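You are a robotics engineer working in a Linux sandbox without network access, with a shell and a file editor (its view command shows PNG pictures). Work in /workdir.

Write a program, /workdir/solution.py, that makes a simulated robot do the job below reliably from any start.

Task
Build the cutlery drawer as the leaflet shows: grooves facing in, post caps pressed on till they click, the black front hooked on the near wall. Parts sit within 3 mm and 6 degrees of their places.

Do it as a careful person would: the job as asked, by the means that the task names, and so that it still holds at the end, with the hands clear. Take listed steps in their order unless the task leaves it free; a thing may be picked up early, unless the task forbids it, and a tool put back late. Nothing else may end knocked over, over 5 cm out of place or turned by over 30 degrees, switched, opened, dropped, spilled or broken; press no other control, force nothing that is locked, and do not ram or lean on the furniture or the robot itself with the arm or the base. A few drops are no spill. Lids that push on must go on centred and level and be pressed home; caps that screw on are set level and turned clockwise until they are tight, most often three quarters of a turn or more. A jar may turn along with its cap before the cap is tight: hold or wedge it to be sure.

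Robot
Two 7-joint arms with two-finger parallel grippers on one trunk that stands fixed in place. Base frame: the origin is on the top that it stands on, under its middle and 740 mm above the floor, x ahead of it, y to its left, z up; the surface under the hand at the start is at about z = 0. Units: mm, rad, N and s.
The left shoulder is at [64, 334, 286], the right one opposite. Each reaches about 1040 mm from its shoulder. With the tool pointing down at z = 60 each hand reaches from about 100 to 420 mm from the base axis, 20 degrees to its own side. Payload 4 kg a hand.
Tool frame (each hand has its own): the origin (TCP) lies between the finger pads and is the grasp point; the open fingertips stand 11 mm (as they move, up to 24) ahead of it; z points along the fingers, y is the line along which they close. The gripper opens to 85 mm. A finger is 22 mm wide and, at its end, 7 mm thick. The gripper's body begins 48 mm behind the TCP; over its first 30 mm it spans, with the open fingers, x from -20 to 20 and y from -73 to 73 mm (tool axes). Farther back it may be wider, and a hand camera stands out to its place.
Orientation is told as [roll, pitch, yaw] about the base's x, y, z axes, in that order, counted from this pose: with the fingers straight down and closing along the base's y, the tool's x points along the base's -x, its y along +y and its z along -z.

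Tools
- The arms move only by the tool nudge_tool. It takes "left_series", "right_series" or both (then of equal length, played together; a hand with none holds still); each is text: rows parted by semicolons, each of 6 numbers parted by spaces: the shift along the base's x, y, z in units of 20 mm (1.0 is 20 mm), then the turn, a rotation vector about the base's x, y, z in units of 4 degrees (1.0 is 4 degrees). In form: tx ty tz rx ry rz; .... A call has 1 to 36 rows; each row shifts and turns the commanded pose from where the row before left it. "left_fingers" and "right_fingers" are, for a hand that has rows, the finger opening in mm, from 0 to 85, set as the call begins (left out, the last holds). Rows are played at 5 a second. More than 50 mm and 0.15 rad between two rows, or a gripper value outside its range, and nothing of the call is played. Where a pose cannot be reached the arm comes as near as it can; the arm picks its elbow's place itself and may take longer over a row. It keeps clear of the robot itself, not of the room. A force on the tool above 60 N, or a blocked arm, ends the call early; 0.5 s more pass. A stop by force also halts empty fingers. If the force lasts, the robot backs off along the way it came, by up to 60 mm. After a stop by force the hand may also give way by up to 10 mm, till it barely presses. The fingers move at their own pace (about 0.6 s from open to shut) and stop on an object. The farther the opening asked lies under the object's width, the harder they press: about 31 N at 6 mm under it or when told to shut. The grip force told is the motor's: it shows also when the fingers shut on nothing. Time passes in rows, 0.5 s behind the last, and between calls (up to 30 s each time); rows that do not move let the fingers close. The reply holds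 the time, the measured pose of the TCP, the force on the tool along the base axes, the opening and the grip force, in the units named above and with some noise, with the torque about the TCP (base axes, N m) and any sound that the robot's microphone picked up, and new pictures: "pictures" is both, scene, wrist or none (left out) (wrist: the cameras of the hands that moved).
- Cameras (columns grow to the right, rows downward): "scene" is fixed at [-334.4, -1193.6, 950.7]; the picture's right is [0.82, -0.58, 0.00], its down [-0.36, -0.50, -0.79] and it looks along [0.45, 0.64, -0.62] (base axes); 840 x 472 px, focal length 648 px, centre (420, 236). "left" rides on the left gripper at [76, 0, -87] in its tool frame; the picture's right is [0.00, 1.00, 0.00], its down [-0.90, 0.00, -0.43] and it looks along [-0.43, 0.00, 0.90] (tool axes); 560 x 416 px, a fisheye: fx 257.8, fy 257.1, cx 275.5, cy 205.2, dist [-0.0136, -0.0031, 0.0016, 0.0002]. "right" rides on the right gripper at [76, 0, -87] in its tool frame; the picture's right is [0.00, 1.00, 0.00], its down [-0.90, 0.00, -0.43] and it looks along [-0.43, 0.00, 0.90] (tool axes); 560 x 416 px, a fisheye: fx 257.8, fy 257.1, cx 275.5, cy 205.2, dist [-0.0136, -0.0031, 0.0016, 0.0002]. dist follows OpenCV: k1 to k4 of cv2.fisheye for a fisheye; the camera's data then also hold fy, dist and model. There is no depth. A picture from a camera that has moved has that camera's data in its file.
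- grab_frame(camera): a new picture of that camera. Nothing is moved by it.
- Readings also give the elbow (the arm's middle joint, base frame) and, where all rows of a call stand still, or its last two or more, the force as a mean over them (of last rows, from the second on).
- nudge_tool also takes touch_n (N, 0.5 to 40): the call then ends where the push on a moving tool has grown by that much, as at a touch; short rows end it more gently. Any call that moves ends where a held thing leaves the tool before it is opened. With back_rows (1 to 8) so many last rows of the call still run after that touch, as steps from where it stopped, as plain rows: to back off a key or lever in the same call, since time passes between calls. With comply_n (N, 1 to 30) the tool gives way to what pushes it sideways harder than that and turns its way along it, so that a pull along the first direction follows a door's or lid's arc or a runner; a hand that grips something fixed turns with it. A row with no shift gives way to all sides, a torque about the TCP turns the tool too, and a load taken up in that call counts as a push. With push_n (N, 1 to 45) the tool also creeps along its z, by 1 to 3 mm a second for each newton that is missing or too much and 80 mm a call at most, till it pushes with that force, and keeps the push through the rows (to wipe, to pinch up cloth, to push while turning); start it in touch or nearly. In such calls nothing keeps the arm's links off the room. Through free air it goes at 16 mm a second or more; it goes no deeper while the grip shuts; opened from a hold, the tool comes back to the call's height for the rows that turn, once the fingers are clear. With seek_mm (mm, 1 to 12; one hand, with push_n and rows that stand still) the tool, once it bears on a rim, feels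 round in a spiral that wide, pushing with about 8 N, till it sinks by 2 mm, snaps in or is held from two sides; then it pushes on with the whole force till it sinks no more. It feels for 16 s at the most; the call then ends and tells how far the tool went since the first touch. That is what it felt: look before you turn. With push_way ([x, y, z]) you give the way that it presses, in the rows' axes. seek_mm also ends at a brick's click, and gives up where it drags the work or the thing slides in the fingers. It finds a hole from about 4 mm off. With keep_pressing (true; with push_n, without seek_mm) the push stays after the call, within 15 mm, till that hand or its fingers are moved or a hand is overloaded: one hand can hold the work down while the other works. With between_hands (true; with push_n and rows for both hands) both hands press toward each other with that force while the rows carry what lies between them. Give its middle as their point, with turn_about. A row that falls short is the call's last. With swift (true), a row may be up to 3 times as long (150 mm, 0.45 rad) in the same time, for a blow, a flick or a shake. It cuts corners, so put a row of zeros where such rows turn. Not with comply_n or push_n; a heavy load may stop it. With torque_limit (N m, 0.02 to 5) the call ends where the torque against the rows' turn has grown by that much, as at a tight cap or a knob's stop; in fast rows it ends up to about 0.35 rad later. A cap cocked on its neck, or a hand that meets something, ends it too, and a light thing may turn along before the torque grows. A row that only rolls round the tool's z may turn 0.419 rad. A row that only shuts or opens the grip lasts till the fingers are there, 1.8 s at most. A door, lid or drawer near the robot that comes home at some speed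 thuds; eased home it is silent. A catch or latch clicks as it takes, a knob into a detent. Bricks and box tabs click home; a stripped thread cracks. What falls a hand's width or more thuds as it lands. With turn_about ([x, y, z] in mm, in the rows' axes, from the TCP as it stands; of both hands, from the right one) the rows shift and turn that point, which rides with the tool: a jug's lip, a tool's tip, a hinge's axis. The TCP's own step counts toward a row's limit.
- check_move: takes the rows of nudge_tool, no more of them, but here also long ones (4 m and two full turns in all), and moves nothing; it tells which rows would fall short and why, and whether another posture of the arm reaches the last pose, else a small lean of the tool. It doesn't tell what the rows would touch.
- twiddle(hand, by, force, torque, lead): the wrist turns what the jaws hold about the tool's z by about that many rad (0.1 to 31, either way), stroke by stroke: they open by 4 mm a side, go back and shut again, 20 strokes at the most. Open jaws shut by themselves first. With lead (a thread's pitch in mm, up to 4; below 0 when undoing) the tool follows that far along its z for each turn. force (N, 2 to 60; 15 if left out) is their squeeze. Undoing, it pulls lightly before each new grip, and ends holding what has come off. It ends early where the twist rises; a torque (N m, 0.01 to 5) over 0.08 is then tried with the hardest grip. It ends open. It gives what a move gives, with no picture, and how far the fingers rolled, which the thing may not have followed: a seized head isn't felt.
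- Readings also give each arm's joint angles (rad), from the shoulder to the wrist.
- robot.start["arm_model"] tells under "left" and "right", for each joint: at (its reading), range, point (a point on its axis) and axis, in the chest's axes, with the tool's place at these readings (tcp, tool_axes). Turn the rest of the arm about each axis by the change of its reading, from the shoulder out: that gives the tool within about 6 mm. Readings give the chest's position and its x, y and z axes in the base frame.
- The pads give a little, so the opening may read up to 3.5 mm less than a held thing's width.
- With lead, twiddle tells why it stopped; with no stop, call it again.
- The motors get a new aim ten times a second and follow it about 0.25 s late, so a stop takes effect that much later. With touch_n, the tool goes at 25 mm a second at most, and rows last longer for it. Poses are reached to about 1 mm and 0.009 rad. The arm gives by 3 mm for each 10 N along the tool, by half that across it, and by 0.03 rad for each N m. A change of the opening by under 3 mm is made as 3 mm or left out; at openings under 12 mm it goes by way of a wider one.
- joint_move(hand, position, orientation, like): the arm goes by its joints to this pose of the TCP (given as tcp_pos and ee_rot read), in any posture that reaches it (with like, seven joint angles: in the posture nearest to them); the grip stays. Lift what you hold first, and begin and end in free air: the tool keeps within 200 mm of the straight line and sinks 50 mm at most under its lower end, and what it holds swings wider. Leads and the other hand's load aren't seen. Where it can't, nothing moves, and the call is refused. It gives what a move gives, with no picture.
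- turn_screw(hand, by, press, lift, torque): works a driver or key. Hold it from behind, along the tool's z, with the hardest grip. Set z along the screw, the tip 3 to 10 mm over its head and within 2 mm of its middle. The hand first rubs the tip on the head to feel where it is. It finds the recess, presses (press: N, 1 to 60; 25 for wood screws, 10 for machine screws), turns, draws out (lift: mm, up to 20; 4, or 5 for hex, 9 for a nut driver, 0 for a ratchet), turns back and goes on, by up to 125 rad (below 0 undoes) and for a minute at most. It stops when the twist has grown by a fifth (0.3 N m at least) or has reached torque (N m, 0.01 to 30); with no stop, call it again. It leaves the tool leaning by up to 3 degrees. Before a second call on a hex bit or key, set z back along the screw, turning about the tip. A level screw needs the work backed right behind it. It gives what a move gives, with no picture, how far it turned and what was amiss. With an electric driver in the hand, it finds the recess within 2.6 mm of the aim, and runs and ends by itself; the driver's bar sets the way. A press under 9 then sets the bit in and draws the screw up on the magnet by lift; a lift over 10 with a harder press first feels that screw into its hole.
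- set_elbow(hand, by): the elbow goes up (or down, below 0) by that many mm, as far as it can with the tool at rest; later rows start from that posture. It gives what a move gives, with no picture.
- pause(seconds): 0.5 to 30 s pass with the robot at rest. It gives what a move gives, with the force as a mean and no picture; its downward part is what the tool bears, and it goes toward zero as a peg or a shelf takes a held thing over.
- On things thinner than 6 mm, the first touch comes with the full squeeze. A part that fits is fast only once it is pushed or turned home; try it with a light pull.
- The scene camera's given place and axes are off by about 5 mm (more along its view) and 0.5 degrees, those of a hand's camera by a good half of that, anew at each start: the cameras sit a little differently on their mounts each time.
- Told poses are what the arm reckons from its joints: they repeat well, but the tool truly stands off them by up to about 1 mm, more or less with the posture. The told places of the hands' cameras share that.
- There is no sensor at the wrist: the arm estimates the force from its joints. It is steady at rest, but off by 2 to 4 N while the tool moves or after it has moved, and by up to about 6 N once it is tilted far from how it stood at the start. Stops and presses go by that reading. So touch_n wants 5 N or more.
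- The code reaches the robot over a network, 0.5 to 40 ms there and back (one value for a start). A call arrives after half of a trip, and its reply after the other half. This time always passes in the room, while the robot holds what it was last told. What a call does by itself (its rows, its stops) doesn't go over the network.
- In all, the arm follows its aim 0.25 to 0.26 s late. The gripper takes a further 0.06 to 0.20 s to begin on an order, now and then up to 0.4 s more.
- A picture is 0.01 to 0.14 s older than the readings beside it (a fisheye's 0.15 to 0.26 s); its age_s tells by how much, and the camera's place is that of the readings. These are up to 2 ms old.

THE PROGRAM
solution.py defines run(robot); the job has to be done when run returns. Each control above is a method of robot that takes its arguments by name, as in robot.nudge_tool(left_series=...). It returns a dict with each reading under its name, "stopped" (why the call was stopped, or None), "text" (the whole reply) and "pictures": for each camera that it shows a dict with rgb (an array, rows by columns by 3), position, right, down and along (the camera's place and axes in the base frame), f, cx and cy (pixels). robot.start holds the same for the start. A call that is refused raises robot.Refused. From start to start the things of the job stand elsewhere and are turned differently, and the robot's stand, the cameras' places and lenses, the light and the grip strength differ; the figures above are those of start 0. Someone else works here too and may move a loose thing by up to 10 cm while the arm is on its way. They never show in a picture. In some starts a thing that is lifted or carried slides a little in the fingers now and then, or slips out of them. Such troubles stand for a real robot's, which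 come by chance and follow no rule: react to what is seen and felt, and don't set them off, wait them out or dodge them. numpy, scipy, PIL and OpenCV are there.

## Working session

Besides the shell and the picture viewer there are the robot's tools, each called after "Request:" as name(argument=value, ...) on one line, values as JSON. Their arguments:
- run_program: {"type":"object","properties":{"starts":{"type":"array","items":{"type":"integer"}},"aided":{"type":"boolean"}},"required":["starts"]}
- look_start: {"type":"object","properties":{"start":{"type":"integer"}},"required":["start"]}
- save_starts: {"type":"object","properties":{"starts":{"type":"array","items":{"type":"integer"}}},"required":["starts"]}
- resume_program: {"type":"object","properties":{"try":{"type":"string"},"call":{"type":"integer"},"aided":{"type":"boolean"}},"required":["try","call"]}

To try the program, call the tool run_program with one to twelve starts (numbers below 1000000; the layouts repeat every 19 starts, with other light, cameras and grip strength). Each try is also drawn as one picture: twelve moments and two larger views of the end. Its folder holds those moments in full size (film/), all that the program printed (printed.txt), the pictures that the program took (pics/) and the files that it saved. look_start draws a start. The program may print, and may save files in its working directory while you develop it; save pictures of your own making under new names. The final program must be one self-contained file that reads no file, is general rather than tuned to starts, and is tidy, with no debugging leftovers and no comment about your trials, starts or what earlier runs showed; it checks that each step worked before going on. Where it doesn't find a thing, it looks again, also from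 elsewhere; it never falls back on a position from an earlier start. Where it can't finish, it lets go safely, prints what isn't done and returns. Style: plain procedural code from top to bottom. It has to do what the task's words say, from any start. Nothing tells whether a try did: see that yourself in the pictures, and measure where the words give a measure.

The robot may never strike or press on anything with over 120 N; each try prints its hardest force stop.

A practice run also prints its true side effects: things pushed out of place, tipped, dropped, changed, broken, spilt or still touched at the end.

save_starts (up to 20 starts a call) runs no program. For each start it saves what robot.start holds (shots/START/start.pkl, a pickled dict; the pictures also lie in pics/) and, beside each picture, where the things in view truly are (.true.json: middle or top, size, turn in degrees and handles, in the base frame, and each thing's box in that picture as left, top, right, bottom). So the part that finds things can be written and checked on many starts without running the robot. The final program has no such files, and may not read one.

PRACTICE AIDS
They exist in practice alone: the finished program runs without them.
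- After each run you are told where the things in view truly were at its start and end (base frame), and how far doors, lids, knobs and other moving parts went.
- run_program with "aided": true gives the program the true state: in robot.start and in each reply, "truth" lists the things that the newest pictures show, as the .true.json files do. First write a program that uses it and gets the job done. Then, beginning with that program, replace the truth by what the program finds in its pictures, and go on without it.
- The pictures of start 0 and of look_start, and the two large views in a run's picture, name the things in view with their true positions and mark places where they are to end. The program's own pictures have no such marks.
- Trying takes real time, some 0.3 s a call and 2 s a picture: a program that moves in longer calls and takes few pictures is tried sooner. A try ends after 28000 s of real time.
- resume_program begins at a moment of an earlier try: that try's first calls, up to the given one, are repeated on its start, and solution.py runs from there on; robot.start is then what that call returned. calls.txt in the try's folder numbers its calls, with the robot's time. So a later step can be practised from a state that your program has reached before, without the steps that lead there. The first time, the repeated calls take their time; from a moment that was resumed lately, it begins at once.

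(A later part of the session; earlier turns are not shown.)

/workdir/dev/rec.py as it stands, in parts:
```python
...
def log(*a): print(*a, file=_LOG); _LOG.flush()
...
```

Request:
run_program(starts=[54,55,56,57,58,59,60,61,62,63,64,65], aided=true)

```text
start 54: the program ran to its end; ended at 952 s after 468 calls; force stops 0; side effects: none; picture: runs/018_start54/film.png
truly, at the start (base frame, mm): long drawer wall middle [340.0, 495.0, 34.0], turned -90.0 degrees; short drawer wall middle [310.0, -30.0, 34.0], turned 180.0 degrees; drawer bin middle [465.0, -97.0, 28.0], turned 104.0 degrees; long drawer wall middle [505.0, 517.0, 30.0], turned -89.0 degrees; short drawer wall middle [310.0, -74.0, 34.0], turned 180.0 degrees; drawer bin middle [448.0, -201.0, 28.0], turned 11.0 degrees; long divider middle [450.0, 495.0, 25.0], turned -90.0 degrees; cross divider middle [310.0, -118.0, 25.0], turned 0.0 degrees; cross divider middle [310.0, -162.0, 25.0], turned 0.0 degrees; cross divider middle [310.0, -206.0, 25.0], turned 0.0 degrees; hook-on drawer front middle [262.0, 495.0, 44.0], turned -90.0 degrees; post cap middle [172.0, 246.0, 8.0], turned 3.0 degrees; post cap middle [167.0, 183.0, 8.0], turned -116.0 degrees; post cap middle [198.0, 130.0, 8.0], turned -112.0 degrees; post cap middle [257.0, 29.0, 8.0], turned 84.0 degrees; drawer bottom middle [390.0, 170.0, 40.0], turned -90.0 degrees
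truly, at the end (base frame, mm): long drawer wall middle [340.0, 495.0, 34.0], turned -90.0 degrees; short drawer wall middle [310.0, -30.0, 34.0], turned 180.0 degrees; drawer bin middle [444.0, -58.0, 28.0], turned 113.0 degrees; long drawer wall middle [505.0, 517.0, 30.0], turned -89.0 degrees; short drawer wall middle [310.0, -74.0, 34.0], turned 180.0 degrees; drawer bin middle [156.0, 43.0, 28.0], turned 30.0 degrees; long divider middle [450.0, 495.0, 25.0], turned -90.0 degrees; cross divider middle [310.0, -118.0, 25.0], turned 0.0 degrees; cross divider middle [309.0, -165.0, 25.0], turned 0.0 degrees; cross divider middle [307.0, -206.0, 25.0], turned 0.0 degrees; hook-on drawer front middle [262.0, 495.0, 44.0], turned -90.0 degrees; post cap middle [172.0, 246.0, 8.0], turned 3.0 degrees; post cap middle [167.0, 183.0, 8.0], turned -116.0 degrees; post cap middle [514.0, -131.0, 8.0], turned 167.0 degrees; post cap middle [257.0, 29.0, 8.0], turned 84.0 degrees; carton leaflet middle [631.0, -63.0, 133.0], turned 89.0 degrees
time is up

start 55: the program ran to its end; ended at 615 s after 302 calls; force stops 0; side effects: none; picture: runs/018_start55/film.png
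truly, at the start (base frame, mm): long drawer wall middle [340.0, 495.0, 34.0], turned -90.0 degrees; short drawer wall middle [310.0, -30.0, 34.0], turned 180.0 degrees; drawer bin middle [122.0, 74.0, 28.0], turned -18.0 degrees; long drawer wall middle [395.0, 495.0, 34.0], turned -90.0 degrees; short drawer wall middle [310.0, -74.0, 34.0], turned 180.0 degrees; drawer bin middle [452.0, -292.0, 28.0], turned -74.0 degrees; long divider middle [450.0, 495.0, 25.0], turned -90.0 degrees; cross divider middle [310.0, -118.0, 25.0], turned 0.0 degrees; cross divider middle [310.0, -162.0, 25.0], turned 0.0 degrees; cross divider middle [310.0, -206.0, 25.0], turned 0.0 degrees; hook-on drawer front middle [262.0, 495.0, 44.0], turned -90.0 degrees; post cap middle [223.0, 282.0, 8.0], turned 40.0 degrees; post cap middle [215.0, 230.0, 8.0], turned -7.0 degrees; post cap middle [256.0, 138.0, 8.0], turned -107.0 degrees; post cap middle [216.0, 84.0, 8.0], turned -68.0 degrees; drawer leaflet middle [632.0, 463.0, 133.0], turned -89.0 degrees
truly, at the end (base frame, mm): long drawer wall middle [300.0, 170.0, 42.0], turned 90.0 degrees; short drawer wall middle [391.0, 40.0, 42.0], turned 180.0 degrees; drawer bin middle [122.0, 74.0, 28.0], turned -18.0 degrees; long drawer wall middle [481.0, 170.0, 42.0], turned -90.0 degrees; short drawer wall middle [392.0, 299.0, 42.0], turned 0.0 degrees; drawer bin middle [452.0, -292.0, 28.0], turned -74.0 degrees; long divider middle [509.0, 498.0, 3.0], turned -87.0 degrees; cross divider middle [310.0, -118.0, 25.0], turned 0.0 degrees; cross divider middle [310.0, -162.0, 25.0], turned 0.0 degrees; cross divider middle [310.0, -206.0, 25.0], turned 0.0 degrees; hook-on drawer front middle [262.0, 495.0, 44.0], turned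 -90.0 degrees; post cap middle [223.0, 282.0, 8.0], turned 40.0 degrees; post cap middle [215.0, 230.0, 8.0], turned -7.0 degrees; post cap middle [256.0, 138.0, 8.0], turned -107.0 degrees; post cap middle [216.0, 84.0, 8.0], turned -68.0 degrees; drawer leaflet middle [632.0, 463.0, 133.0], turned -89.0 degrees
Not done: no hand can stand the fallen long divider up

start 56: the program ran to its end; ended at 951 s after 488 calls; force stops 0; side effects: dr cross is still touched; picture: runs/018_start56/film.png
truly, at the start (base frame, mm): long drawer wall middle [290.0, 45.0, 34.0], turned -90.0 degrees; short drawer wall middle [260.0, -480.0, 34.0], turned 180.0 degrees; drawer bin middle [414.0, -518.0, 28.0], turned 13.0 degrees; long drawer wall middle [345.0, 45.0, 34.0], turned -90.0 degrees; short drawer wall middle [260.0, -524.0, 34.0], turned 180.0 degrees; drawer bin middle [408.0, -734.0, 28.0], turned -149.0 degrees; long divider middle [400.0, 45.0, 25.0], turned -90.0 degrees; cross divider middle [260.0, -568.0, 25.0], turned 0.0 degrees; cross divider middle [260.0, -612.0, 25.0], turned 0.0 degrees; cross divider middle [260.0, -656.0, 25.0], turned 0.0 degrees; hook-on drawer front middle [212.0, 45.0, 44.0], turned -90.0 degrees; post cap middle [154.0, -163.0, 8.0], turned -162.0 degrees; post cap middle [202.0, -158.0, 8.0], turned -86.0 degrees; post cap middle [162.0, -265.0, 8.0], turned 36.0 degrees; post cap middle [150.0, -328.0, 8.0], turned -76.0 degrees; drawer leaflet middle [584.0, -20.0, 133.0], turned -90.0 degrees
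truly, at the end (base frame, mm): long drawer wall middle [430.0, -280.0, 42.0], turned -90.0 degrees; short drawer wall middle [339.0, -149.0, 42.0], turned 0.0 degrees; drawer bin middle [414.0, -518.0, 28.0], turned 13.0 degrees; long drawer wall middle [250.0, -279.0, 42.0], turned -90.0 degrees; short drawer wall middle [340.0, -410.0, 42.0], turned -180.0 degrees; drawer bin middle [408.0, -734.0, 28.0], turned -149.0 degrees; long divider middle [339.0, -279.0, 33.0], turned -90.0 degrees; cross divider middle [260.0, -568.0, 25.0], turned 0.0 degrees; cross divider middle [260.0, -612.0, 25.0], turned 0.0 degrees; cross divider middle [340.0, -343.0, 50.0], turned 0.0 degrees; hook-on drawer front middle [212.0, 45.0, 44.0], turned -90.0 degrees; post cap middle [154.0, -163.0, 8.0], turned -162.0 degrees; post cap middle [202.0, -158.0, 8.0], turned -86.0 degrees; post cap middle [162.0, -265.0, 8.0], turned 36.0 degrees; post cap middle [150.0, -328.0, 8.0], turned -76.0 degrees; drawer bottom middle [340.0, -280.0, 40.0], turned -90.0 degrees
time is up

start 57: the program ran to its end; ended at 951 s after 489 calls; force stops 0; side effects: none; picture: runs/018_start57/film.png
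truly, at the start (base frame, mm): long drawer wall middle [290.0, 45.0, 34.0], turned -90.0 degrees; short drawer wall middle [260.0, -480.0, 34.0], turned 180.0 degrees; drawer bin middle [404.0, -544.0, 28.0], turned 1.0 degrees; long drawer wall middle [345.0, 45.0, 34.0], turned -90.0 degrees; short drawer wall middle [260.0, -524.0, 34.0], turned 180.0 degrees; drawer bin middle [316.0, -754.0, 28.0], turned -170.0 degrees; long divider middle [400.0, 45.0, 25.0], turned -90.0 degrees; cross divider middle [260.0, -568.0, 25.0], turned 0.0 degrees; cross divider middle [260.0, -612.0, 25.0], turned 0.0 degrees; cross divider middle [260.0, -656.0, 25.0], turned 0.0 degrees; hook-on drawer front middle [212.0, 45.0, 44.0], turned -90.0 degrees; post cap middle [183.0, -135.0, 8.0], turned -37.0 degrees; post cap middle [167.0, -263.0, 8.0], turned -142.0 degrees; post cap middle [129.0, -199.0, 8.0], turned -96.0 degrees; post cap middle [155.0, -422.0, 8.0], turned -99.0 degrees; drawer leaflet middle [602.0, -77.0, 133.0], turned -91.0 degrees
truly, at the end (base frame, mm): long drawer wall middle [431.0, -282.0, 42.0], turned -90.0 degrees; short drawer wall middle [341.0, -150.0, 42.0], turned 0.0 degrees; drawer bin middle [404.0, -544.0, 28.0], turned 1.0 degrees; long drawer wall middle [250.0, -280.0, 42.0], turned 90.0 degrees; short drawer wall middle [340.0, -410.0, 42.0], turned 180.0 degrees; drawer bin middle [316.0, -754.0, 28.0], turned -170.0 degrees; long divider middle [341.0, -281.0, 33.0], turned -90.0 degrees; cross divider middle [341.0, -345.0, 33.0], turned 180.0 degrees; cross divider middle [291.0, -448.0, 16.0], turned 3.0 degrees; cross divider middle [341.0, -280.0, 33.0], turned -1.0 degrees; hook-on drawer front middle [212.0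, 45.0, 44.0], turned -90.0 degrees; post cap middle [183.0, -135.0, 8.0], turned -37.0 degrees; post cap middle [167.0, -263.0, 8.0], turned -142.0 degrees; post cap middle [129.0, -199.0, 8.0], turned -96.0 degrees; post cap middle [155.0, -422.0, 8.0], turned -99.0 degrees; gooseneck spout middle [425.0, 489.0, 95.0], turned 0.0 degrees
time is up

start 58: the program ran to its end; ended at 956 s after 492 calls; force stops 0; side effects: none; picture: runs/018_start58/film.png
truly, at the start (base frame, mm): long drawer wall middle [340.0, 495.0, 34.0], turned -90.0 degrees; short drawer wall middle [310.0, -30.0, 34.0], turned 180.0 degrees; drawer bin middle [274.0, -301.0, 28.0], turned 138.0 degrees; long drawer wall middle [395.0, 495.0, 34.0], turned -90.0 degrees; short drawer wall middle [310.0, -74.0, 34.0], turned 180.0 degrees; drawer bin middle [441.0, -242.0, 28.0], turned 180.0 degrees; long divider middle [450.0, 495.0, 25.0], turned -90.0 degrees; cross divider middle [310.0, -118.0, 25.0], turned 0.0 degrees; cross divider middle [310.0, -162.0, 25.0], turned 0.0 degrees; cross divider middle [310.0, -206.0, 25.0], turned 0.0 degrees; hook-on drawer front middle [262.0, 495.0, 44.0], turned -90.0 degrees; post cap middle [219.0, 272.0, 8.0], turned -124.0 degrees; post cap middle [186.0, 219.0, 8.0], turned -121.0 degrees; post cap middle [162.0, 147.0, 8.0], turned 109.0 degrees; post cap middle [223.0, 170.0, 8.0], turned 23.0 degrees; side sprayer middle [473.0, 800.0, 73.0], turned -90.0 degrees
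truly, at the end (base frame, mm): long drawer wall middle [481.0, 171.0, 42.0], turned -90.0 degrees; short drawer wall middle [390.0, 40.0, 42.0], turned -180.0 degrees; drawer bin middle [274.0, -301.0, 28.0], turned 138.0 degrees; long drawer wall middle [301.0, 168.0, 42.0], turned -90.0 degrees; short drawer wall middle [389.0, 300.0, 42.0], turned 0.0 degrees; drawer bin middle [441.0, -242.0, 28.0], turned 180.0 degrees; long divider middle [390.0, 169.0, 33.0], turned -90.0 degrees; cross divider middle [157.0, 41.0, 21.0], turned -120.0 degrees; cross divider middle [201.0, 40.0, 21.0], turned 60.0 degrees; cross divider middle [338.0, -142.0, 19.0], turned 0.0 degrees; hook-on drawer front middle [262.0, 495.0, 44.0], turned -90.0 degrees; post cap middle [219.0, 272.0, 8.0], turned -124.0 degrees; post cap middle [186.0, 219.0, 8.0], turned -121.0 degrees; post cap middle [162.0, 147.0, 8.0], turned 109.0 degrees; post cap middle [223.0, 170.0, 8.0], turned 23.0 degrees; side sprayer middle [473.0, 800.0, 73.0], turned -90.0 degrees
time is up

start 59: the program ran to its end; ended at 951 s after 486 calls; force stops 0; side effects: none; picture: runs/018_start59/film.png
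truly, at the start (base frame, mm): long drawer wall middle [290.0, 45.0, 34.0], turned -90.0 degrees; short drawer wall middle [260.0, -480.0, 34.0], turned 180.0 degrees; drawer bin middle [282.0, -768.0, 28.0], turned 160.0 degrees; long drawer wall middle [345.0, 45.0, 34.0], turned -90.0 degrees; short drawer wall middle [260.0, -524.0, 34.0], turned 180.0 degrees; drawer bin middle [400.0, -728.0, 28.0], turned -41.0 degrees; long divider middle [400.0, 45.0, 25.0], turned -90.0 degrees; cross divider middle [260.0, -568.0, 25.0], turned 0.0 degrees; cross divider middle [260.0, -612.0, 25.0], turned 0.0 degrees; cross divider middle [260.0, -656.0, 25.0], turned 0.0 degrees; hook-on drawer front middle [212.0, 45.0, 44.0], turned -90.0 degrees; post cap middle [152.0, -160.0, 8.0], turned -87.0 degrees; post cap middle [164.0, -234.0, 8.0], turned -113.0 degrees; post cap middle [121.0, -265.0, 8.0], turned -90.0 degrees; post cap middle [186.0, -358.0, 8.0], turned -61.0 degrees; drawer leaflet middle [568.0, 23.0, 133.0], turned -91.0 degrees
truly, at the end (base frame, mm): long drawer wall middle [430.0, -280.0, 42.0], turned -90.0 degrees; short drawer wall middle [260.0, -480.0, 34.0], turned 180.0 degrees; drawer bin middle [282.0, -768.0, 28.0], turned 160.0 degrees; long drawer wall middle [251.0, -279.0, 42.0], turned 90.0 degrees; short drawer wall middle [260.0, -524.0, 34.0], turned 180.0 degrees; drawer bin middle [400.0, -728.0, 28.0], turned -41.0 degrees; long divider middle [400.0, 45.0, 25.0], turned -90.0 degrees; cross divider middle [260.0, -568.0, 25.0], turned 0.0 degrees; cross divider middle [260.0, -612.0, 25.0], turned 0.0 degrees; cross divider middle [260.0, -656.0, 25.0], turned 0.0 degrees; hook-on drawer front middle [218.0, -52.0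, 39.0], turned 77.0 degrees; post cap middle [77.0, -137.0, 8.0], turned -102.0 degrees; post cap middle [98.0, -735.0, 12.0], turned 90.0 degrees; post cap middle [121.0, -265.0, 8.0], turned -90.0 degrees; post cap middle [186.0, -358.0, 8.0], turned -61.0 degrees; gooseneck spout middle [425.0, 489.0, 95.0], turned 0.0 degrees
time is up

start 60: the program ran to its end; ended at 950 s after 471 calls; force stops 0; side effects: dr front is still touched; picture: runs/018_start60/film.png
truly, at the start (base frame, mm): long drawer wall middle [290.0, 45.0, 34.0], turned -90.0 degrees; short drawer wall middle [260.0, -480.0, 34.0], turned 180.0 degrees; drawer bin middle [424.0, -491.0, 28.0], turned -11.0 degrees; long drawer wall middle [345.0, 45.0, 34.0], turned -90.0 degrees; short drawer wall middle [260.0, -524.0, 34.0], turned 180.0 degrees; drawer bin middle [387.0, -774.0, 28.0], turned -27.0 degrees; long divider middle [400.0, 45.0, 25.0], turned -90.0 degrees; cross divider middle [260.0, -568.0, 25.0], turned 0.0 degrees; cross divider middle [260.0, -612.0, 25.0], turned 0.0 degrees; cross divider middle [260.0, -656.0, 25.0], turned 0.0 degrees; hook-on drawer front middle [212.0, 45.0, 44.0], turned -90.0 degrees; post cap middle [108.0, -201.0, 8.0], turned -162.0 degrees; post cap middle [195.0, -216.0, 8.0], turned -79.0 degrees; post cap middle [146.0, -303.0, 8.0], turned -84.0 degrees; post cap middle [162.0, -416.0, 8.0], turned -121.0 degrees; drawer leaflet middle [569.0, -70.0, 133.0], turned -94.0 degrees
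truly, at the end (base frame, mm): long drawer wall middle [430.0, -281.0, 42.0], turned -90.0 degrees; short drawer wall middle [260.0, -480.0, 34.0], turned 180.0 degrees; drawer bin middle [424.0, -491.0, 28.0], turned -11.0 degrees; long drawer wall middle [250.0, -280.0, 42.0], turned 90.0 degrees; short drawer wall middle [260.0, -524.0, 34.0], turned 180.0 degrees; drawer bin middle [387.0, -774.0, 28.0], turned -27.0 degrees; long divider middle [400.0, 45.0, 25.0], turned -90.0 degrees; cross divider middle [260.0, -568.0, 25.0], turned 0.0 degrees; cross divider middle [260.0, -612.0, 25.0], turned 0.0 degrees; cross divider middle [260.0, -656.0, 25.0], turned 0.0 degrees; hook-on drawer front middle [195.0, -82.0, 40.0], turned 180.0 degrees; post cap middle [195.0, -216.0, 8.0], turned -79.0 degrees; post cap middle [146.0, -303.0, 8.0], turned -84.0 degrees; post cap middle [162.0, -416.0, 8.0], turned -121.0 degrees; drawer bottom middle [340.0, -280.0, 40.0], turned -90.0 degrees; drawer leaflet middle [569.0, -70.0, 133.0], turned -94.0 degrees
time is up

start 61: the program ran to its end; ended at 951 s after 482 calls; force stops 0; side effects: none; picture: runs/018_start61/film.png
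truly, at the start (base frame, mm): long drawer wall middle [340.0, 495.0, 34.0], turned -90.0 degrees; short drawer wall middle [310.0, -30.0, 34.0], turned 180.0 degrees; drawer bin middle [442.0, -95.0, 28.0], turned -1.0 degrees; long drawer wall middle [395.0, 495.0, 34.0], turned -90.0 degrees; short drawer wall middle [310.0, -74.0, 34.0], turned 180.0 degrees; drawer bin middle [153.0, -211.0, 28.0], turned -90.0 degrees; long divider middle [450.0, 495.0, 25.0], turned -90.0 degrees; cross divider middle [310.0, -118.0, 25.0], turned 0.0 degrees; cross divider middle [310.0, -162.0, 25.0], turned 0.0 degrees; cross divider middle [310.0, -206.0, 25.0], turned 0.0 degrees; hook-on drawer front middle [262.0, 495.0, 44.0], turned -90.0 degrees; post cap middle [226.0, 284.0, 8.0], turned -103.0 degrees; post cap middle [186.0, 221.0, 8.0], turned -55.0 degrees; post cap middle [260.0, 53.0, 8.0], turned -96.0 degrees; post cap middle [154.0, 131.0, 8.0], turned -96.0 degrees; drawer bottom middle [390.0, 170.0, 40.0], turned -90.0 degrees
truly, at the end (base frame, mm): long drawer wall middle [340.0, 495.0, 34.0], turned -90.0 degrees; short drawer wall middle [310.0, -30.0, 34.0], turned 180.0 degrees; drawer bin middle [465.0, -175.0, 28.0], turned -2.0 degrees; long drawer wall middle [395.0, 495.0, 34.0], turned -90.0 degrees; short drawer wall middle [310.0, -74.0, 34.0], turned 180.0 degrees; drawer bin middle [188.0, -210.0, 28.0], turned -95.0 degrees; long divider middle [450.0, 495.0, 25.0], turned -90.0 degrees; cross divider middle [310.0, -118.0, 25.0], turned 0.0 degrees; cross divider middle [310.0, -162.0, 25.0], turned 0.0 degrees; cross divider middle [316.0, -206.0, 25.0], turned 0.0 degrees; hook-on drawer front middle [262.0, 495.0, 44.0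], turned -90.0 degrees; post cap middle [302.0, 208.0, 20.0], turned -98.0 degrees; post cap middle [186.0, 221.0, 8.0], turned -55.0 degrees; post cap middle [313.0, 114.0, 20.0], turned -105.0 degrees; post cap middle [154.0, 131.0, 8.0], turned -96.0 degrees; side sprayer middle [473.0, 800.0, 73.0], turned -90.0 degrees
time is up

start 62: the program ran to its end; ended at 951 s after 485 calls; force stops 0; side effects: dr front is still touched; picture: runs/018_start62/film.png
truly, at the start (base frame, mm): long drawer wall middle [290.0, 545.0, 34.0], turned -90.0 degrees; short drawer wall middle [260.0, 20.0, 34.0], turned 180.0 degrees; drawer bin middle [14.0, 123.0, 28.0], turned -39.0 degrees; long drawer wall middle [345.0, 545.0, 34.0], turned -90.0 degrees; short drawer wall middle [260.0, -24.0, 34.0], turned 180.0 degrees; drawer bin middle [415.0, -135.0, 28.0], turned -157.0 degrees; long divider middle [400.0, 545.0, 25.0], turned -90.0 degrees; cross divider middle [260.0, -68.0, 25.0], turned 0.0 degrees; cross divider middle [260.0, -112.0, 25.0], turned 0.0 degrees; cross divider middle [260.0, -156.0, 25.0], turned 0.0 degrees; hook-on drawer front middle [212.0, 545.0, 44.0], turned -90.0 degrees; post cap middle [194.0, 288.0, 8.0], turned -56.0 degrees; post cap middle [122.0, 232.0, 8.0], turned -64.0 degrees; post cap middle [192.0, 204.0, 8.0], turned -114.0 degrees; post cap middle [132.0, 178.0, 8.0], turned 116.0 degrees; carton leaflet middle [576.0, -15.0, 133.0], turned 90.0 degrees
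truly, at the end (base frame, mm): long drawer wall middle [251.0, 221.0, 42.0], turned 90.0 degrees; short drawer wall middle [260.0, 20.0, 34.0], turned 180.0 degrees; drawer bin middle [14.0, 123.0, 28.0], turned -39.0 degrees; long drawer wall middle [431.0, 219.0, 42.0], turned -90.0 degrees; short drawer wall middle [260.0, -24.0, 34.0], turned 180.0 degrees; drawer bin middle [415.0, -134.0, 28.0], turned -157.0 degrees; long divider middle [400.0, 545.0, 25.0], turned -90.0 degrees; cross divider middle [260.0, -68.0, 25.0], turned 0.0 degrees; cross divider middle [258.0, -109.0, 25.0], turned 0.0 degrees; cross divider middle [248.0, -155.0, 31.0], turned -2.0 degrees; hook-on drawer front middle [212.0, 543.0, 44.0], turned -90.0 degrees; post cap middle [114.0, 351.0, 8.0], turned -139.0 degrees; post cap middle [122.0, 232.0, 8.0], turned -64.0 degrees; post cap middle [192.0, 204.0, 8.0], turned -114.0 degrees; post cap middle [132.0, 178.0, 8.0], turned 116.0 degrees; trim bell middle [200.0, 875.0, 17.0], turned -90.0 degrees
time is up

start 63: the program ran to its end; ended at 952 s after 507 calls; force stops 0; side effects: none; picture: runs/018_start63/film.png
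truly, at the start (base frame, mm): long drawer wall middle [340.0, 495.0, 34.0], turned -90.0 degrees; short drawer wall middle [310.0, -30.0, 34.0], turned 180.0 degrees; drawer bin middle [290.0, -308.0, 28.0], turned -108.0 degrees; long drawer wall middle [395.0, 495.0, 34.0], turned -90.0 degrees; short drawer wall middle [310.0, -74.0, 34.0], turned 180.0 degrees; drawer bin middle [455.0, -91.0, 28.0], turned 21.0 degrees; long divider middle [450.0, 495.0, 25.0], turned -90.0 degrees; cross divider middle [310.0, -118.0, 25.0], turned 0.0 degrees; cross divider middle [310.0, -162.0, 25.0], turned 0.0 degrees; cross divider middle [310.0, -206.0, 25.0], turned 0.0 degrees; hook-on drawer front middle [262.0, 495.0, 44.0], turned -90.0 degrees; post cap middle [225.0, 283.0, 8.0], turned -93.0 degrees; post cap middle [200.0, 222.0, 8.0], turned -83.0 degrees; post cap middle [261.0, 240.0, 8.0], turned -92.0 degrees; post cap middle [164.0, 103.0, 8.0], turned -114.0 degrees; drawer leaflet middle [626.0, 472.0, 133.0], turned -93.0 degrees
truly, at the end (base frame, mm): long drawer wall middle [301.0, 169.0, 42.0], turned 90.0 degrees; short drawer wall middle [391.0, 39.0, 42.0], turned 180.0 degrees; drawer bin middle [290.0, -308.0, 28.0], turned -108.0 degrees; long drawer wall middle [481.0, 170.0, 42.0], turned -90.0 degrees; short drawer wall middle [391.0, 299.0, 42.0], turned 0.0 degrees; drawer bin middle [425.0, -350.0, 28.0], turned 1.0 degrees; long divider middle [391.0, 168.0, 33.0], turned -90.0 degrees; cross divider middle [310.0, -118.0, 25.0], turned 0.0 degrees; cross divider middle [310.0, -162.0, 25.0], turned 0.0 degrees; cross divider middle [371.0, -37.0, 23.0], turned 0.0 degrees; hook-on drawer front middle [262.0, 495.0, 44.0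], turned -90.0 degrees; post cap middle [225.0, 283.0, 8.0], turned -93.0 degrees; post cap middle [200.0, 222.0, 8.0], turned -83.0 degrees; post cap middle [261.0, 240.0, 8.0], turned -92.0 degrees; post cap middle [164.0, 103.0, 8.0], turned -114.0 degrees; side sprayer middle [473.0, 800.0, 73.0], turned -90.0 degrees
time is up

start 64: the program ran to its end; ended at 951 s after 490 calls; force stops 0; side effects: none; picture: runs/018_start64/film.png
truly, at the start (base frame, mm): long drawer wall middle [290.0, 45.0, 34.0], turned -90.0 degrees; short drawer wall middle [260.0, -480.0, 34.0], turned 180.0 degrees; drawer bin middle [416.0, -493.0, 28.0], turned -174.0 degrees; long drawer wall middle [345.0, 45.0, 34.0], turned -90.0 degrees; short drawer wall middle [260.0, -524.0, 34.0], turned 180.0 degrees; drawer bin middle [323.0, -748.0, 28.0], turned -81.0 degrees; long divider middle [400.0, 45.0, 25.0], turned -90.0 degrees; cross divider middle [260.0, -568.0, 25.0], turned 0.0 degrees; cross divider middle [260.0, -612.0, 25.0], turned 0.0 degrees; cross divider middle [260.0, -656.0, 25.0], turned 0.0 degrees; hook-on drawer front middle [212.0, 45.0, 44.0], turned -90.0 degrees; post cap middle [145.0, -170.0, 8.0], turned -56.0 degrees; post cap middle [162.0, -232.0, 8.0], turned -77.0 degrees; post cap middle [108.0, -254.0, 8.0], turned 173.0 degrees; post cap middle [185.0, -336.0, 8.0], turned -95.0 degrees; drawer leaflet middle [576.0, -10.0, 133.0], turned -95.0 degrees
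truly, at the end (base frame, mm): long drawer wall middle [431.0, -281.0, 42.0], turned -90.0 degrees; short drawer wall middle [341.0, -410.0, 42.0], turned -180.0 degrees; drawer bin middle [416.0, -493.0, 28.0], turned -174.0 degrees; long drawer wall middle [250.0, -279.0, 42.0], turned 90.0 degrees; short drawer wall middle [340.0, -149.0, 42.0], turned 0.0 degrees; drawer bin middle [323.0, -748.0, 28.0], turned -81.0 degrees; long divider middle [341.0, -280.0, 33.0], turned 90.0 degrees; cross divider middle [111.0, -730.0, 3.0], turned 139.0 degrees; cross divider middle [329.0, 45.0, 23.0], turned 180.0 degrees; cross divider middle [341.0, -344.0, 33.0], turned 0.0 degrees; hook-on drawer front middle [212.0, 45.0, 44.0], turned -90.0 degrees; post cap middle [145.0, -170.0, 8.0], turned -56.0 degrees; post cap middle [162.0, -232.0, 8.0], turned -77.0 degrees; post cap middle [108.0, -254.0, 8.0], turned 173.0 degrees; post cap middle [185.0, -336.0, 8.0], turned -95.0 degrees; pump head middle [350.0, 425.0, 13.0], turned 0.0 degrees
time is up

start 65: the program ran to its end; ended at 950 s after 500 calls; force stops 0; side effects: none; picture: runs/018_start65/film.png
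truly, at the start (base frame, mm): long drawer wall middle [290.0, 45.0, 34.0], turned -90.0 degrees; short drawer wall middle [260.0, -480.0, 34.0], turned 180.0 degrees; drawer bin middle [413.0, -540.0, 28.0], turned -84.0 degrees; long drawer wall middle [345.0, 45.0, 34.0], turned -90.0 degrees; short drawer wall middle [260.0, -524.0, 34.0], turned 180.0 degrees; drawer bin middle [253.0, -754.0, 28.0], turned -67.0 degrees; long divider middle [400.0, 45.0, 25.0], turned -90.0 degrees; cross divider middle [260.0, -568.0, 25.0], turned 0.0 degrees; cross divider middle [260.0, -612.0, 25.0], turned 0.0 degrees; cross divider middle [260.0, -656.0, 25.0], turned 0.0 degrees; hook-on drawer front middle [212.0, 45.0, 44.0], turned -90.0 degrees; post cap middle [142.0, -183.0, 8.0], turned -72.0 degrees; post cap middle [208.0, -260.0, 8.0], turned -95.0 degrees; post cap middle [127.0, -231.0, 8.0], turned -22.0 degrees; post cap middle [138.0, -389.0, 8.0], turned 156.0 degrees; drawer leaflet middle [584.0, 16.0, 133.0], turned -91.0 degrees
truly, at the end (base frame, mm): long drawer wall middle [290.0, 45.0, 34.0], turned -90.0 degrees; short drawer wall middle [260.0, -480.0, 34.0], turned 180.0 degrees; drawer bin middle [413.0, -540.0, 28.0], turned -84.0 degrees; long drawer wall middle [345.0, 45.0, 34.0], turned -90.0 degrees; short drawer wall middle [260.0, -524.0, 34.0], turned 180.0 degrees; drawer bin middle [259.0, -712.0, 30.0], turned -56.0 degrees; long divider middle [400.0, 45.0, 25.0], turned -90.0 degrees; cross divider middle [260.0, -568.0, 25.0], turned 0.0 degrees; cross divider middle [260.0, -612.0, 25.0], turned 0.0 degrees; cross divider middle [260.0, -653.0, 25.0], turned 0.0 degrees; hook-on drawer front middle [212.0, 45.0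, 44.0], turned -90.0 degrees; post cap middle [108.0, -212.0, 8.0], turned -78.0 degrees; post cap middle [208.0, -260.0, 8.0], turned -95.0 degrees; post cap middle [67.0, -738.0, 8.0], turned 87.0 degrees; post cap middle [138.0, -389.0, 8.0], turned 156.0 degrees; drawer bottom middle [340.0, -280.0, 40.0], turned -90.0 degrees
time is up
```

```bash
cd /workdir && cat > dev/ev2.py <<'EOF'
import sys,re,glob
def sh(s): return re.sub(r'\s+',' ',s).replace('[ ','[').replace('. ',' ').replace('.]',']').replace('.0,',',').replace('.0]',']').replace(', ',' ').replace(' ]',']').strip()
AB={'long wall':'lw','short wall':'sw','long divider':'ld','cross divider':'cd','post cap':'pc','front':'f','bin':'b'}
for a in sys.argv[1:]:
  for d in sorted(glob.glob('/workdir/runs/%s*'%a)):
    out='--- '+d.split('/')[-1]; head=None; view=0
    for l in open(d+'/log.txt'):
        l=sh(l)
        for k,v in AB.items(): l=l.replace('the '+k,v).replace(k,v)
        w=l.split()
        if l.startswith('view'): view=w[1]
        elif l.startswith('====='): head='\n'+' '.join(w[1:3])+' t%d:'%float(w[3]); continue
        e=None
        if l.startswith('# !MODE'): out+=' '+w[2]
        elif l.startswith('# !DROP'): e='DROP'
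        elif l.startswith('# !'): e=l[2:]
        elif l.startswith('# TROUBLE') and 'on purpose' not in l: e='<<'+l[10:].split(';')[0][:110]+'>>'
        elif l.startswith('# located'):
            m=re.findall(r'-?\d+\.?\d*',l); C=[float(x) for x in m[:3]]; e='\n   v%s L %s[%d %d %d] (%s %s %s) s%s'%(view,w[2],*C,*m[3:7])
        elif l.startswith('# truly'):
            m=re.findall(r'-?\d+\.?\d*',l); e='T d[%d %d %d] t%s z%s-%s'%(*[round(C[k]-float(m[k])) for k in range(3)],m[3],m[-2],m[-1])
        elif l.startswith('# rescue'): e='R:%s %s%d'%(w[2],w[3][0],float(w[4]))
        elif l.startswith('# set down'): e='sd%.0f'%float(w[3])
        if e:
            if head: out+=head; head=None
            out+=' '+e
    print(out)
EOF
python dev/ev2.py 018_start55 018_start56 018_start57 018_start58 018_start63 018_start64
```

```text
--- 018_start55 late
2 sw t177: <<sw does not go into its place>> sd-4
4 ld t327: DROP 
   v37 L ld[509 497 2] (0 89 1) s1.83 T d[1 0 -1] t90 z0-6 <<no hand can stand the fallen ld up>> 
   v41 L ld[509 497 2] (0 -89 -1) s1.83 T d[1 -1 0] t90 z0-6 <<no hand can stand the fallen ld up>> 
   v45 L ld[509 497 2] (-0 -90 -0) s1.83 T d[1 0 -1] t90 z0-6 <<no hand can stand the fallen ld up>> 
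   v49 L ld[509 497 2] (-0 -90 0) s1.82 T d[1 0 0] t90 z0-6 <<no hand can stand the fallen ld up>> 
   v53 L ld[509 497 2] (-0 -89 1) s1.81 T d[1 0 -1] t90 z0-6 <<no hand can stand the fallen ld up>> 
   v57 L ld[509 497 2] (-0 -90 0) s1.83 T d[1 0 0] t90 z0-6 <<no hand can stand the fallen ld up>> 
   v61 L ld[509 497 2] (0 -90 0) s1.83 T d[1 -1 -1] t90 z0-6 <<no hand can stand the fallen ld up>> 
   v65 L ld[509 497 2] (0 -90 0) s1.82 T d[1 0 -1] t90 z0-6 <<no hand can stand the fallen ld up>> 
   v69 L ld[509 497 2] (-0 -89 -1) s1.82 T d[1 0 0] t90 z0-6 <<no hand can stand the fallen ld up>> 
   v73 L ld[509 497 2] (0 -89 -1) s1.83 T d[1 0 0] t90 z0-6 <<no hand can stand the fallen ld up>> 
   v77 L ld[509 497 2] (0 89 1) s1.83 T d[0 0 0] t90 z0-6 <<no hand can stand the fallen ld up>>
--- 018_start56 walls
0 lw t84: DROP 
   v23 L lw[316 -27 45] (2 -0 88) s1.47 T d[1 0 1] t2 z12-79 R:lw r10 sd0 
   v27 L lw[290 44 34] (-0 -0 90) s1.42 T d[0 0 0] t0 z4-64
1 lw t281: DROP 
   v40 L lw[312 18 21] (0 -90 0) s1.57 T d[0 0 0] t90 z16-26 R:lw l60 R:lw r10 sd2 
   v44 L lw[289 45 34] (0 0 90) s1.46 T d[0 0 0] t180 z4-64
2 sw t500: DROP 
   v56 L sw[308 -357 77] (-28 -1 62) s1.5 T d[0 0 0] t28 z11-143 R:sw r10 sd1 
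   v60 L sw[104 -734 30] (0 0 90) s1.46 T d[0 0 0] t0 z0-60
3 sw t650: DROP 
   v72 L sw[279 -502 46] (-0 -0 90) s1.45 T d[0 0 1] t0 z16-76 R:sw r10 sd1 
   v76 L sw[261 -524 34] (0 0 90) s1.54 T d[1 0 0] t0 z4-64
4 ld t789: <<ld is not in the fingers>> 
   v88 L ld[399 43 24] (-0 -0 90) s1.55 T d[0 0 0] t0 z4-46
--- 018_start57 late
5 cd t321: DROP 
   v38 L cd[270 -552 36] (0 -0 90) s1.5 T d[0 0 -1] t0 z16-58 R:cd r6 sd-1 
   v42 L cd[260 -568 23] (-0 -0 90) s1.42 T d[1 1 -1] t0 z4-46
7 cd t531: DROP 
   v57 L cd[360 -377 51] (-3 -74 15) s0.85 
   v61 L cd[337 -365 66] (-16 34 51) s0.97 
   v65 L cd[348 -381 58] (6 83 -3) s0.94 T d[58 66 43] t116 z0-32 <<cd is not found where it was lost>> 
   v76 L cd[365 -167 30] (-1 -40 50) s0.61 
   v80 L cd[440 -226 39] (2 -1 88) s1.02 
   v84 L cd[356 -312 22] (0 -84 -6) s1.09 T d[16 -32 -11] t0 z12-54 <<no hand can stand the fallen cd up>> 
   v88 L cd[354 -337 90] (-11 -64 23) s1.01 
   v92 L cd[357 -377 21] (-4 -82 7) s0.93 
   v96 L cd[344 -387 60] (-30 58 9) s1.03 T d[3 -42 27] t0 z12-54 R:cd r42 R:cd l6 <<cd is not in the fingers>> 
   v104 L cd[355 -376 24] (4 76 13) s1.06 
   v108 L cd[365 -385 29] (-8 -36 53) s0.67 
   v112 L cd[358 -395 84] (-11 -41 46) s0.81 T d[17 -50 51] t0 z12-54 <<no hand can stand the fallen cd up>> 
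   v116 L cd[364 -376 50] (0 77 13) s0.87 
   v120 L cd[358 -376 31] (-0 -77 13) s0.96 
   v124 L cd[369 -395 88] (-24 -61 16) s0.88 T d[28 -51 56] t0 z12-54 <<cd is not found where it was lost>>
--- 018_start58 walls
0 lw t78: DROP 
   v23 L lw[386 391 20] (1 -89 -0) s1.56 T d[1 1 0] t90 z12-28 R:lw l60 R:lw r10 sd5 
   v27 L lw[112 171 30] (0 -0 90) s1.65 T d[2 -1 0] t180 z0-60 <<the left hand did not get there (stopped in row 9 (left hand): the held thing left the tool>> 
   v39 L lw[429 176 42] (-0 -0 90) s1.5 T d[2 0 0] t180 z12-72 R:lw l10 sd0 
   v43 L lw[396 497 34] (-0 -0 90) s1.47 T d[1 1 0] t180 z4-64
1 lw t415: <<the left hand did not get there (stopped in row 8 (left hand): the held thing left the tool>> 
   v55 L lw[313 205 42] (-0 0 90) s1.52 T d[2 1 1] t180 z12-72 R:lw l10 sd1 
   v59 L lw[341 498 34] (0 -0 90) s1.52 T d[1 1 0] t180 z4-64
5 cd t701: DROP 
   v80 L cd[338 -151 25] (-0 78 12) s1.31 T d[1 -12 4] t81 z16-29 R:cd l6 sd-1 
   v84 L cd[201 39 21] (-0 0 90) s1.82 T d[1 0 0] t0 z0-42 
   v88 L cd[338 -140 18] (0 87 -3) s1.64 T d[1 0 0] t90 z16-22 R:cd l6 sd2 
   v92 L cd[158 40 21] (0 -0 90) s1.61 T d[2 0 1] t0 z0-42 
   v96 L cd[338 -141 19] (-0 -89 -1) s1.7 T d[1 0 0] t90 z16-22 R:cd l42 R:cd r6
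--- 018_start63 walls
1 lw t142: DROP 
   v26 L lw[321 355 44] (1 -0 89) s1.44 T d[-1 1 0] t1 z12-77 R:lw l10 sd0 
   v30 L lw[340 493 33] (-0 -0 90) s1.41 T d[-1 0 0] t0 z4-64
3 sw t348: DROP 
   v45 L sw[351 -14 21] (0 90 0) s1.23 
   v49 L sw[351 -14 21] (0 89 -1) s1.21 
   v53 L sw[351 -14 21] (0 89 -1) s1.31 T d[-2 0 1] t90 z16-26 R:sw l60 R:sw r10 sd0 
   v57 L sw[310 -29 34] (-0 0 90) s1.25 T d[-2 0 1] t0 z4-64
4 ld t603: DROP 
   v69 L ld[425 376 69] (-19 1 71) s1.67 T d[-1 1 0] t19 z7-131 R:ld l6 sd-0 
   v73 L ld[449 496 24] (0 0 90) s1.54 T d[-1 0 -1] t0 z4-46
5 cd t772: <<the left hand did not get there (it fell short)>> <<the left hand did not get there (it fell short)>> <<the left hand did not get there (it fell short)>> DROP 
   v85 L cd[369 -36 23] (1 29 -61) s1.42 T d[-2 0 0] t150 z2-44 R:b r55 sd0 
   v89 L b[416 -308 70] (-56 -33 7) s0.65 
   v93 L b[431 -317 47] (-73 16 -6) s0.55 
   v97 L b[417 -310 36] (-3 -14 76) s0.57 T d[-8 39 8] t0 z0-56 <<b is not found where it was lost>>
--- 018_start64 late
3 sw t247: <<sw does not go into its place>> sd-2
4 ld t334: DROP 
   v37 L ld[379 -69 67] (-19 -1 71) s1.73 T d[0 0 0] t19 z5-130 R:ld l6 sd-0 
   v41 L ld[400 46 24] (-0 -0 90) s1.58 T d[1 0 0] t0 z4-46
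5 cd t509: DROP 
   v53 L cd[285 -600 19] (-0 -90 -0) s1.64 T d[0 -1 0] t90 z16-22 R:cd r6 sd0 
   v57 L cd[104 -734 20] (0 -1 89) s1.64 T d[-1 -1 0] t0 z0-42 
   v61 L cd[285 -600 18] (-0 -89 -1) s1.72 T d[0 -1 0] t90 z16-22 R:cd r42 R:cd l6 sd2 
   v65 L cd[330 45 23] (2 0 88) s1.59 T d[1 0 0] t1 z0-46 <<cd has slid in the fingers>> sd4
6 cd t818: DROP 
   v81 L cd[111 -731 2] (0 -88 2) s1.87 T d[0 -1 -1] t90 z0-6 <<no hand can stand the fallen cd up>> 
   v85 L cd[110 -731 2] (0 -87 3) s1.84 T d[0 -1 -1] t90 z0-6 <<no hand can stand the fallen cd up>> 
   v89 L cd[110 -731 2] (0 -87 3) s1.84 T d[0 -2 -1] t90 z0-6 <<no hand can stand the fallen cd up>> 
   v93 L cd[110 -731 2] (0 -87 3) s1.88 T d[0 -1 -1] t90 z0-6 <<no hand can stand the fallen cd up>> 
   v97 L cd[110 -731 2] (0 -87 3) s1.86 T d[0 -2 -1] t90 z0-6 <<no hand can stand the fallen cd up>> T d[0 -2 -1] t90 z0-6
```

```bash
cd /workdir; ls; wc -l src/*.py dev/*.py; ls runs 2>/dev/null | tail -20; cat mk.sh
```

```text
__pycache__
dev
log.txt
mk.sh
pics
runs
shots
solution.py
src
src_012
src_014
src_015
src_016
start0
tab.py
   225 src/10_shapes.py
   170 src/20_vision.py
   175 src/30_search.py
   263 src/40_arms.py
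   530 src/50_steps.py
   430 src/60_fallen.py
    75 src/70_run.py
    57 dev/cal0.py
    55 dev/drop.py
    80 dev/ds.py
    10 dev/ed.py
    84 dev/ev.py
    27 dev/ev2.py
    65 dev/fake.py
    38 dev/lo.py
    61 dev/rec.py
    63 dev/rs.py
    49 dev/vw.py
    22 dev/x1.py
    25 dev/x2.py
    24 dev/x3.py
    37 dev/x4.py
    20 dev/x5.py
    26 dev/x6.py
    12 dev/x7.py
    13 dev/x8.py
    11 dev/x9.py
    69 dev/xlib.py
  2716 total
016_start46
016_start47
016_start48
016_start49
016_start50
016_start51
017_start52
017_start53
018_start54
018_start55
018_start56
018_start57
018_start58
018_start59
018_start60
018_start61
018_start62
018_start63
018_start64
018_start65
#!/bin/bash
cd /workdir; cat src/[1-9]*.py dev/rec.py "$@" > solution.py; python -m pyflakes solution.py 2>/dev/null || python -m py_compile solution.py
```

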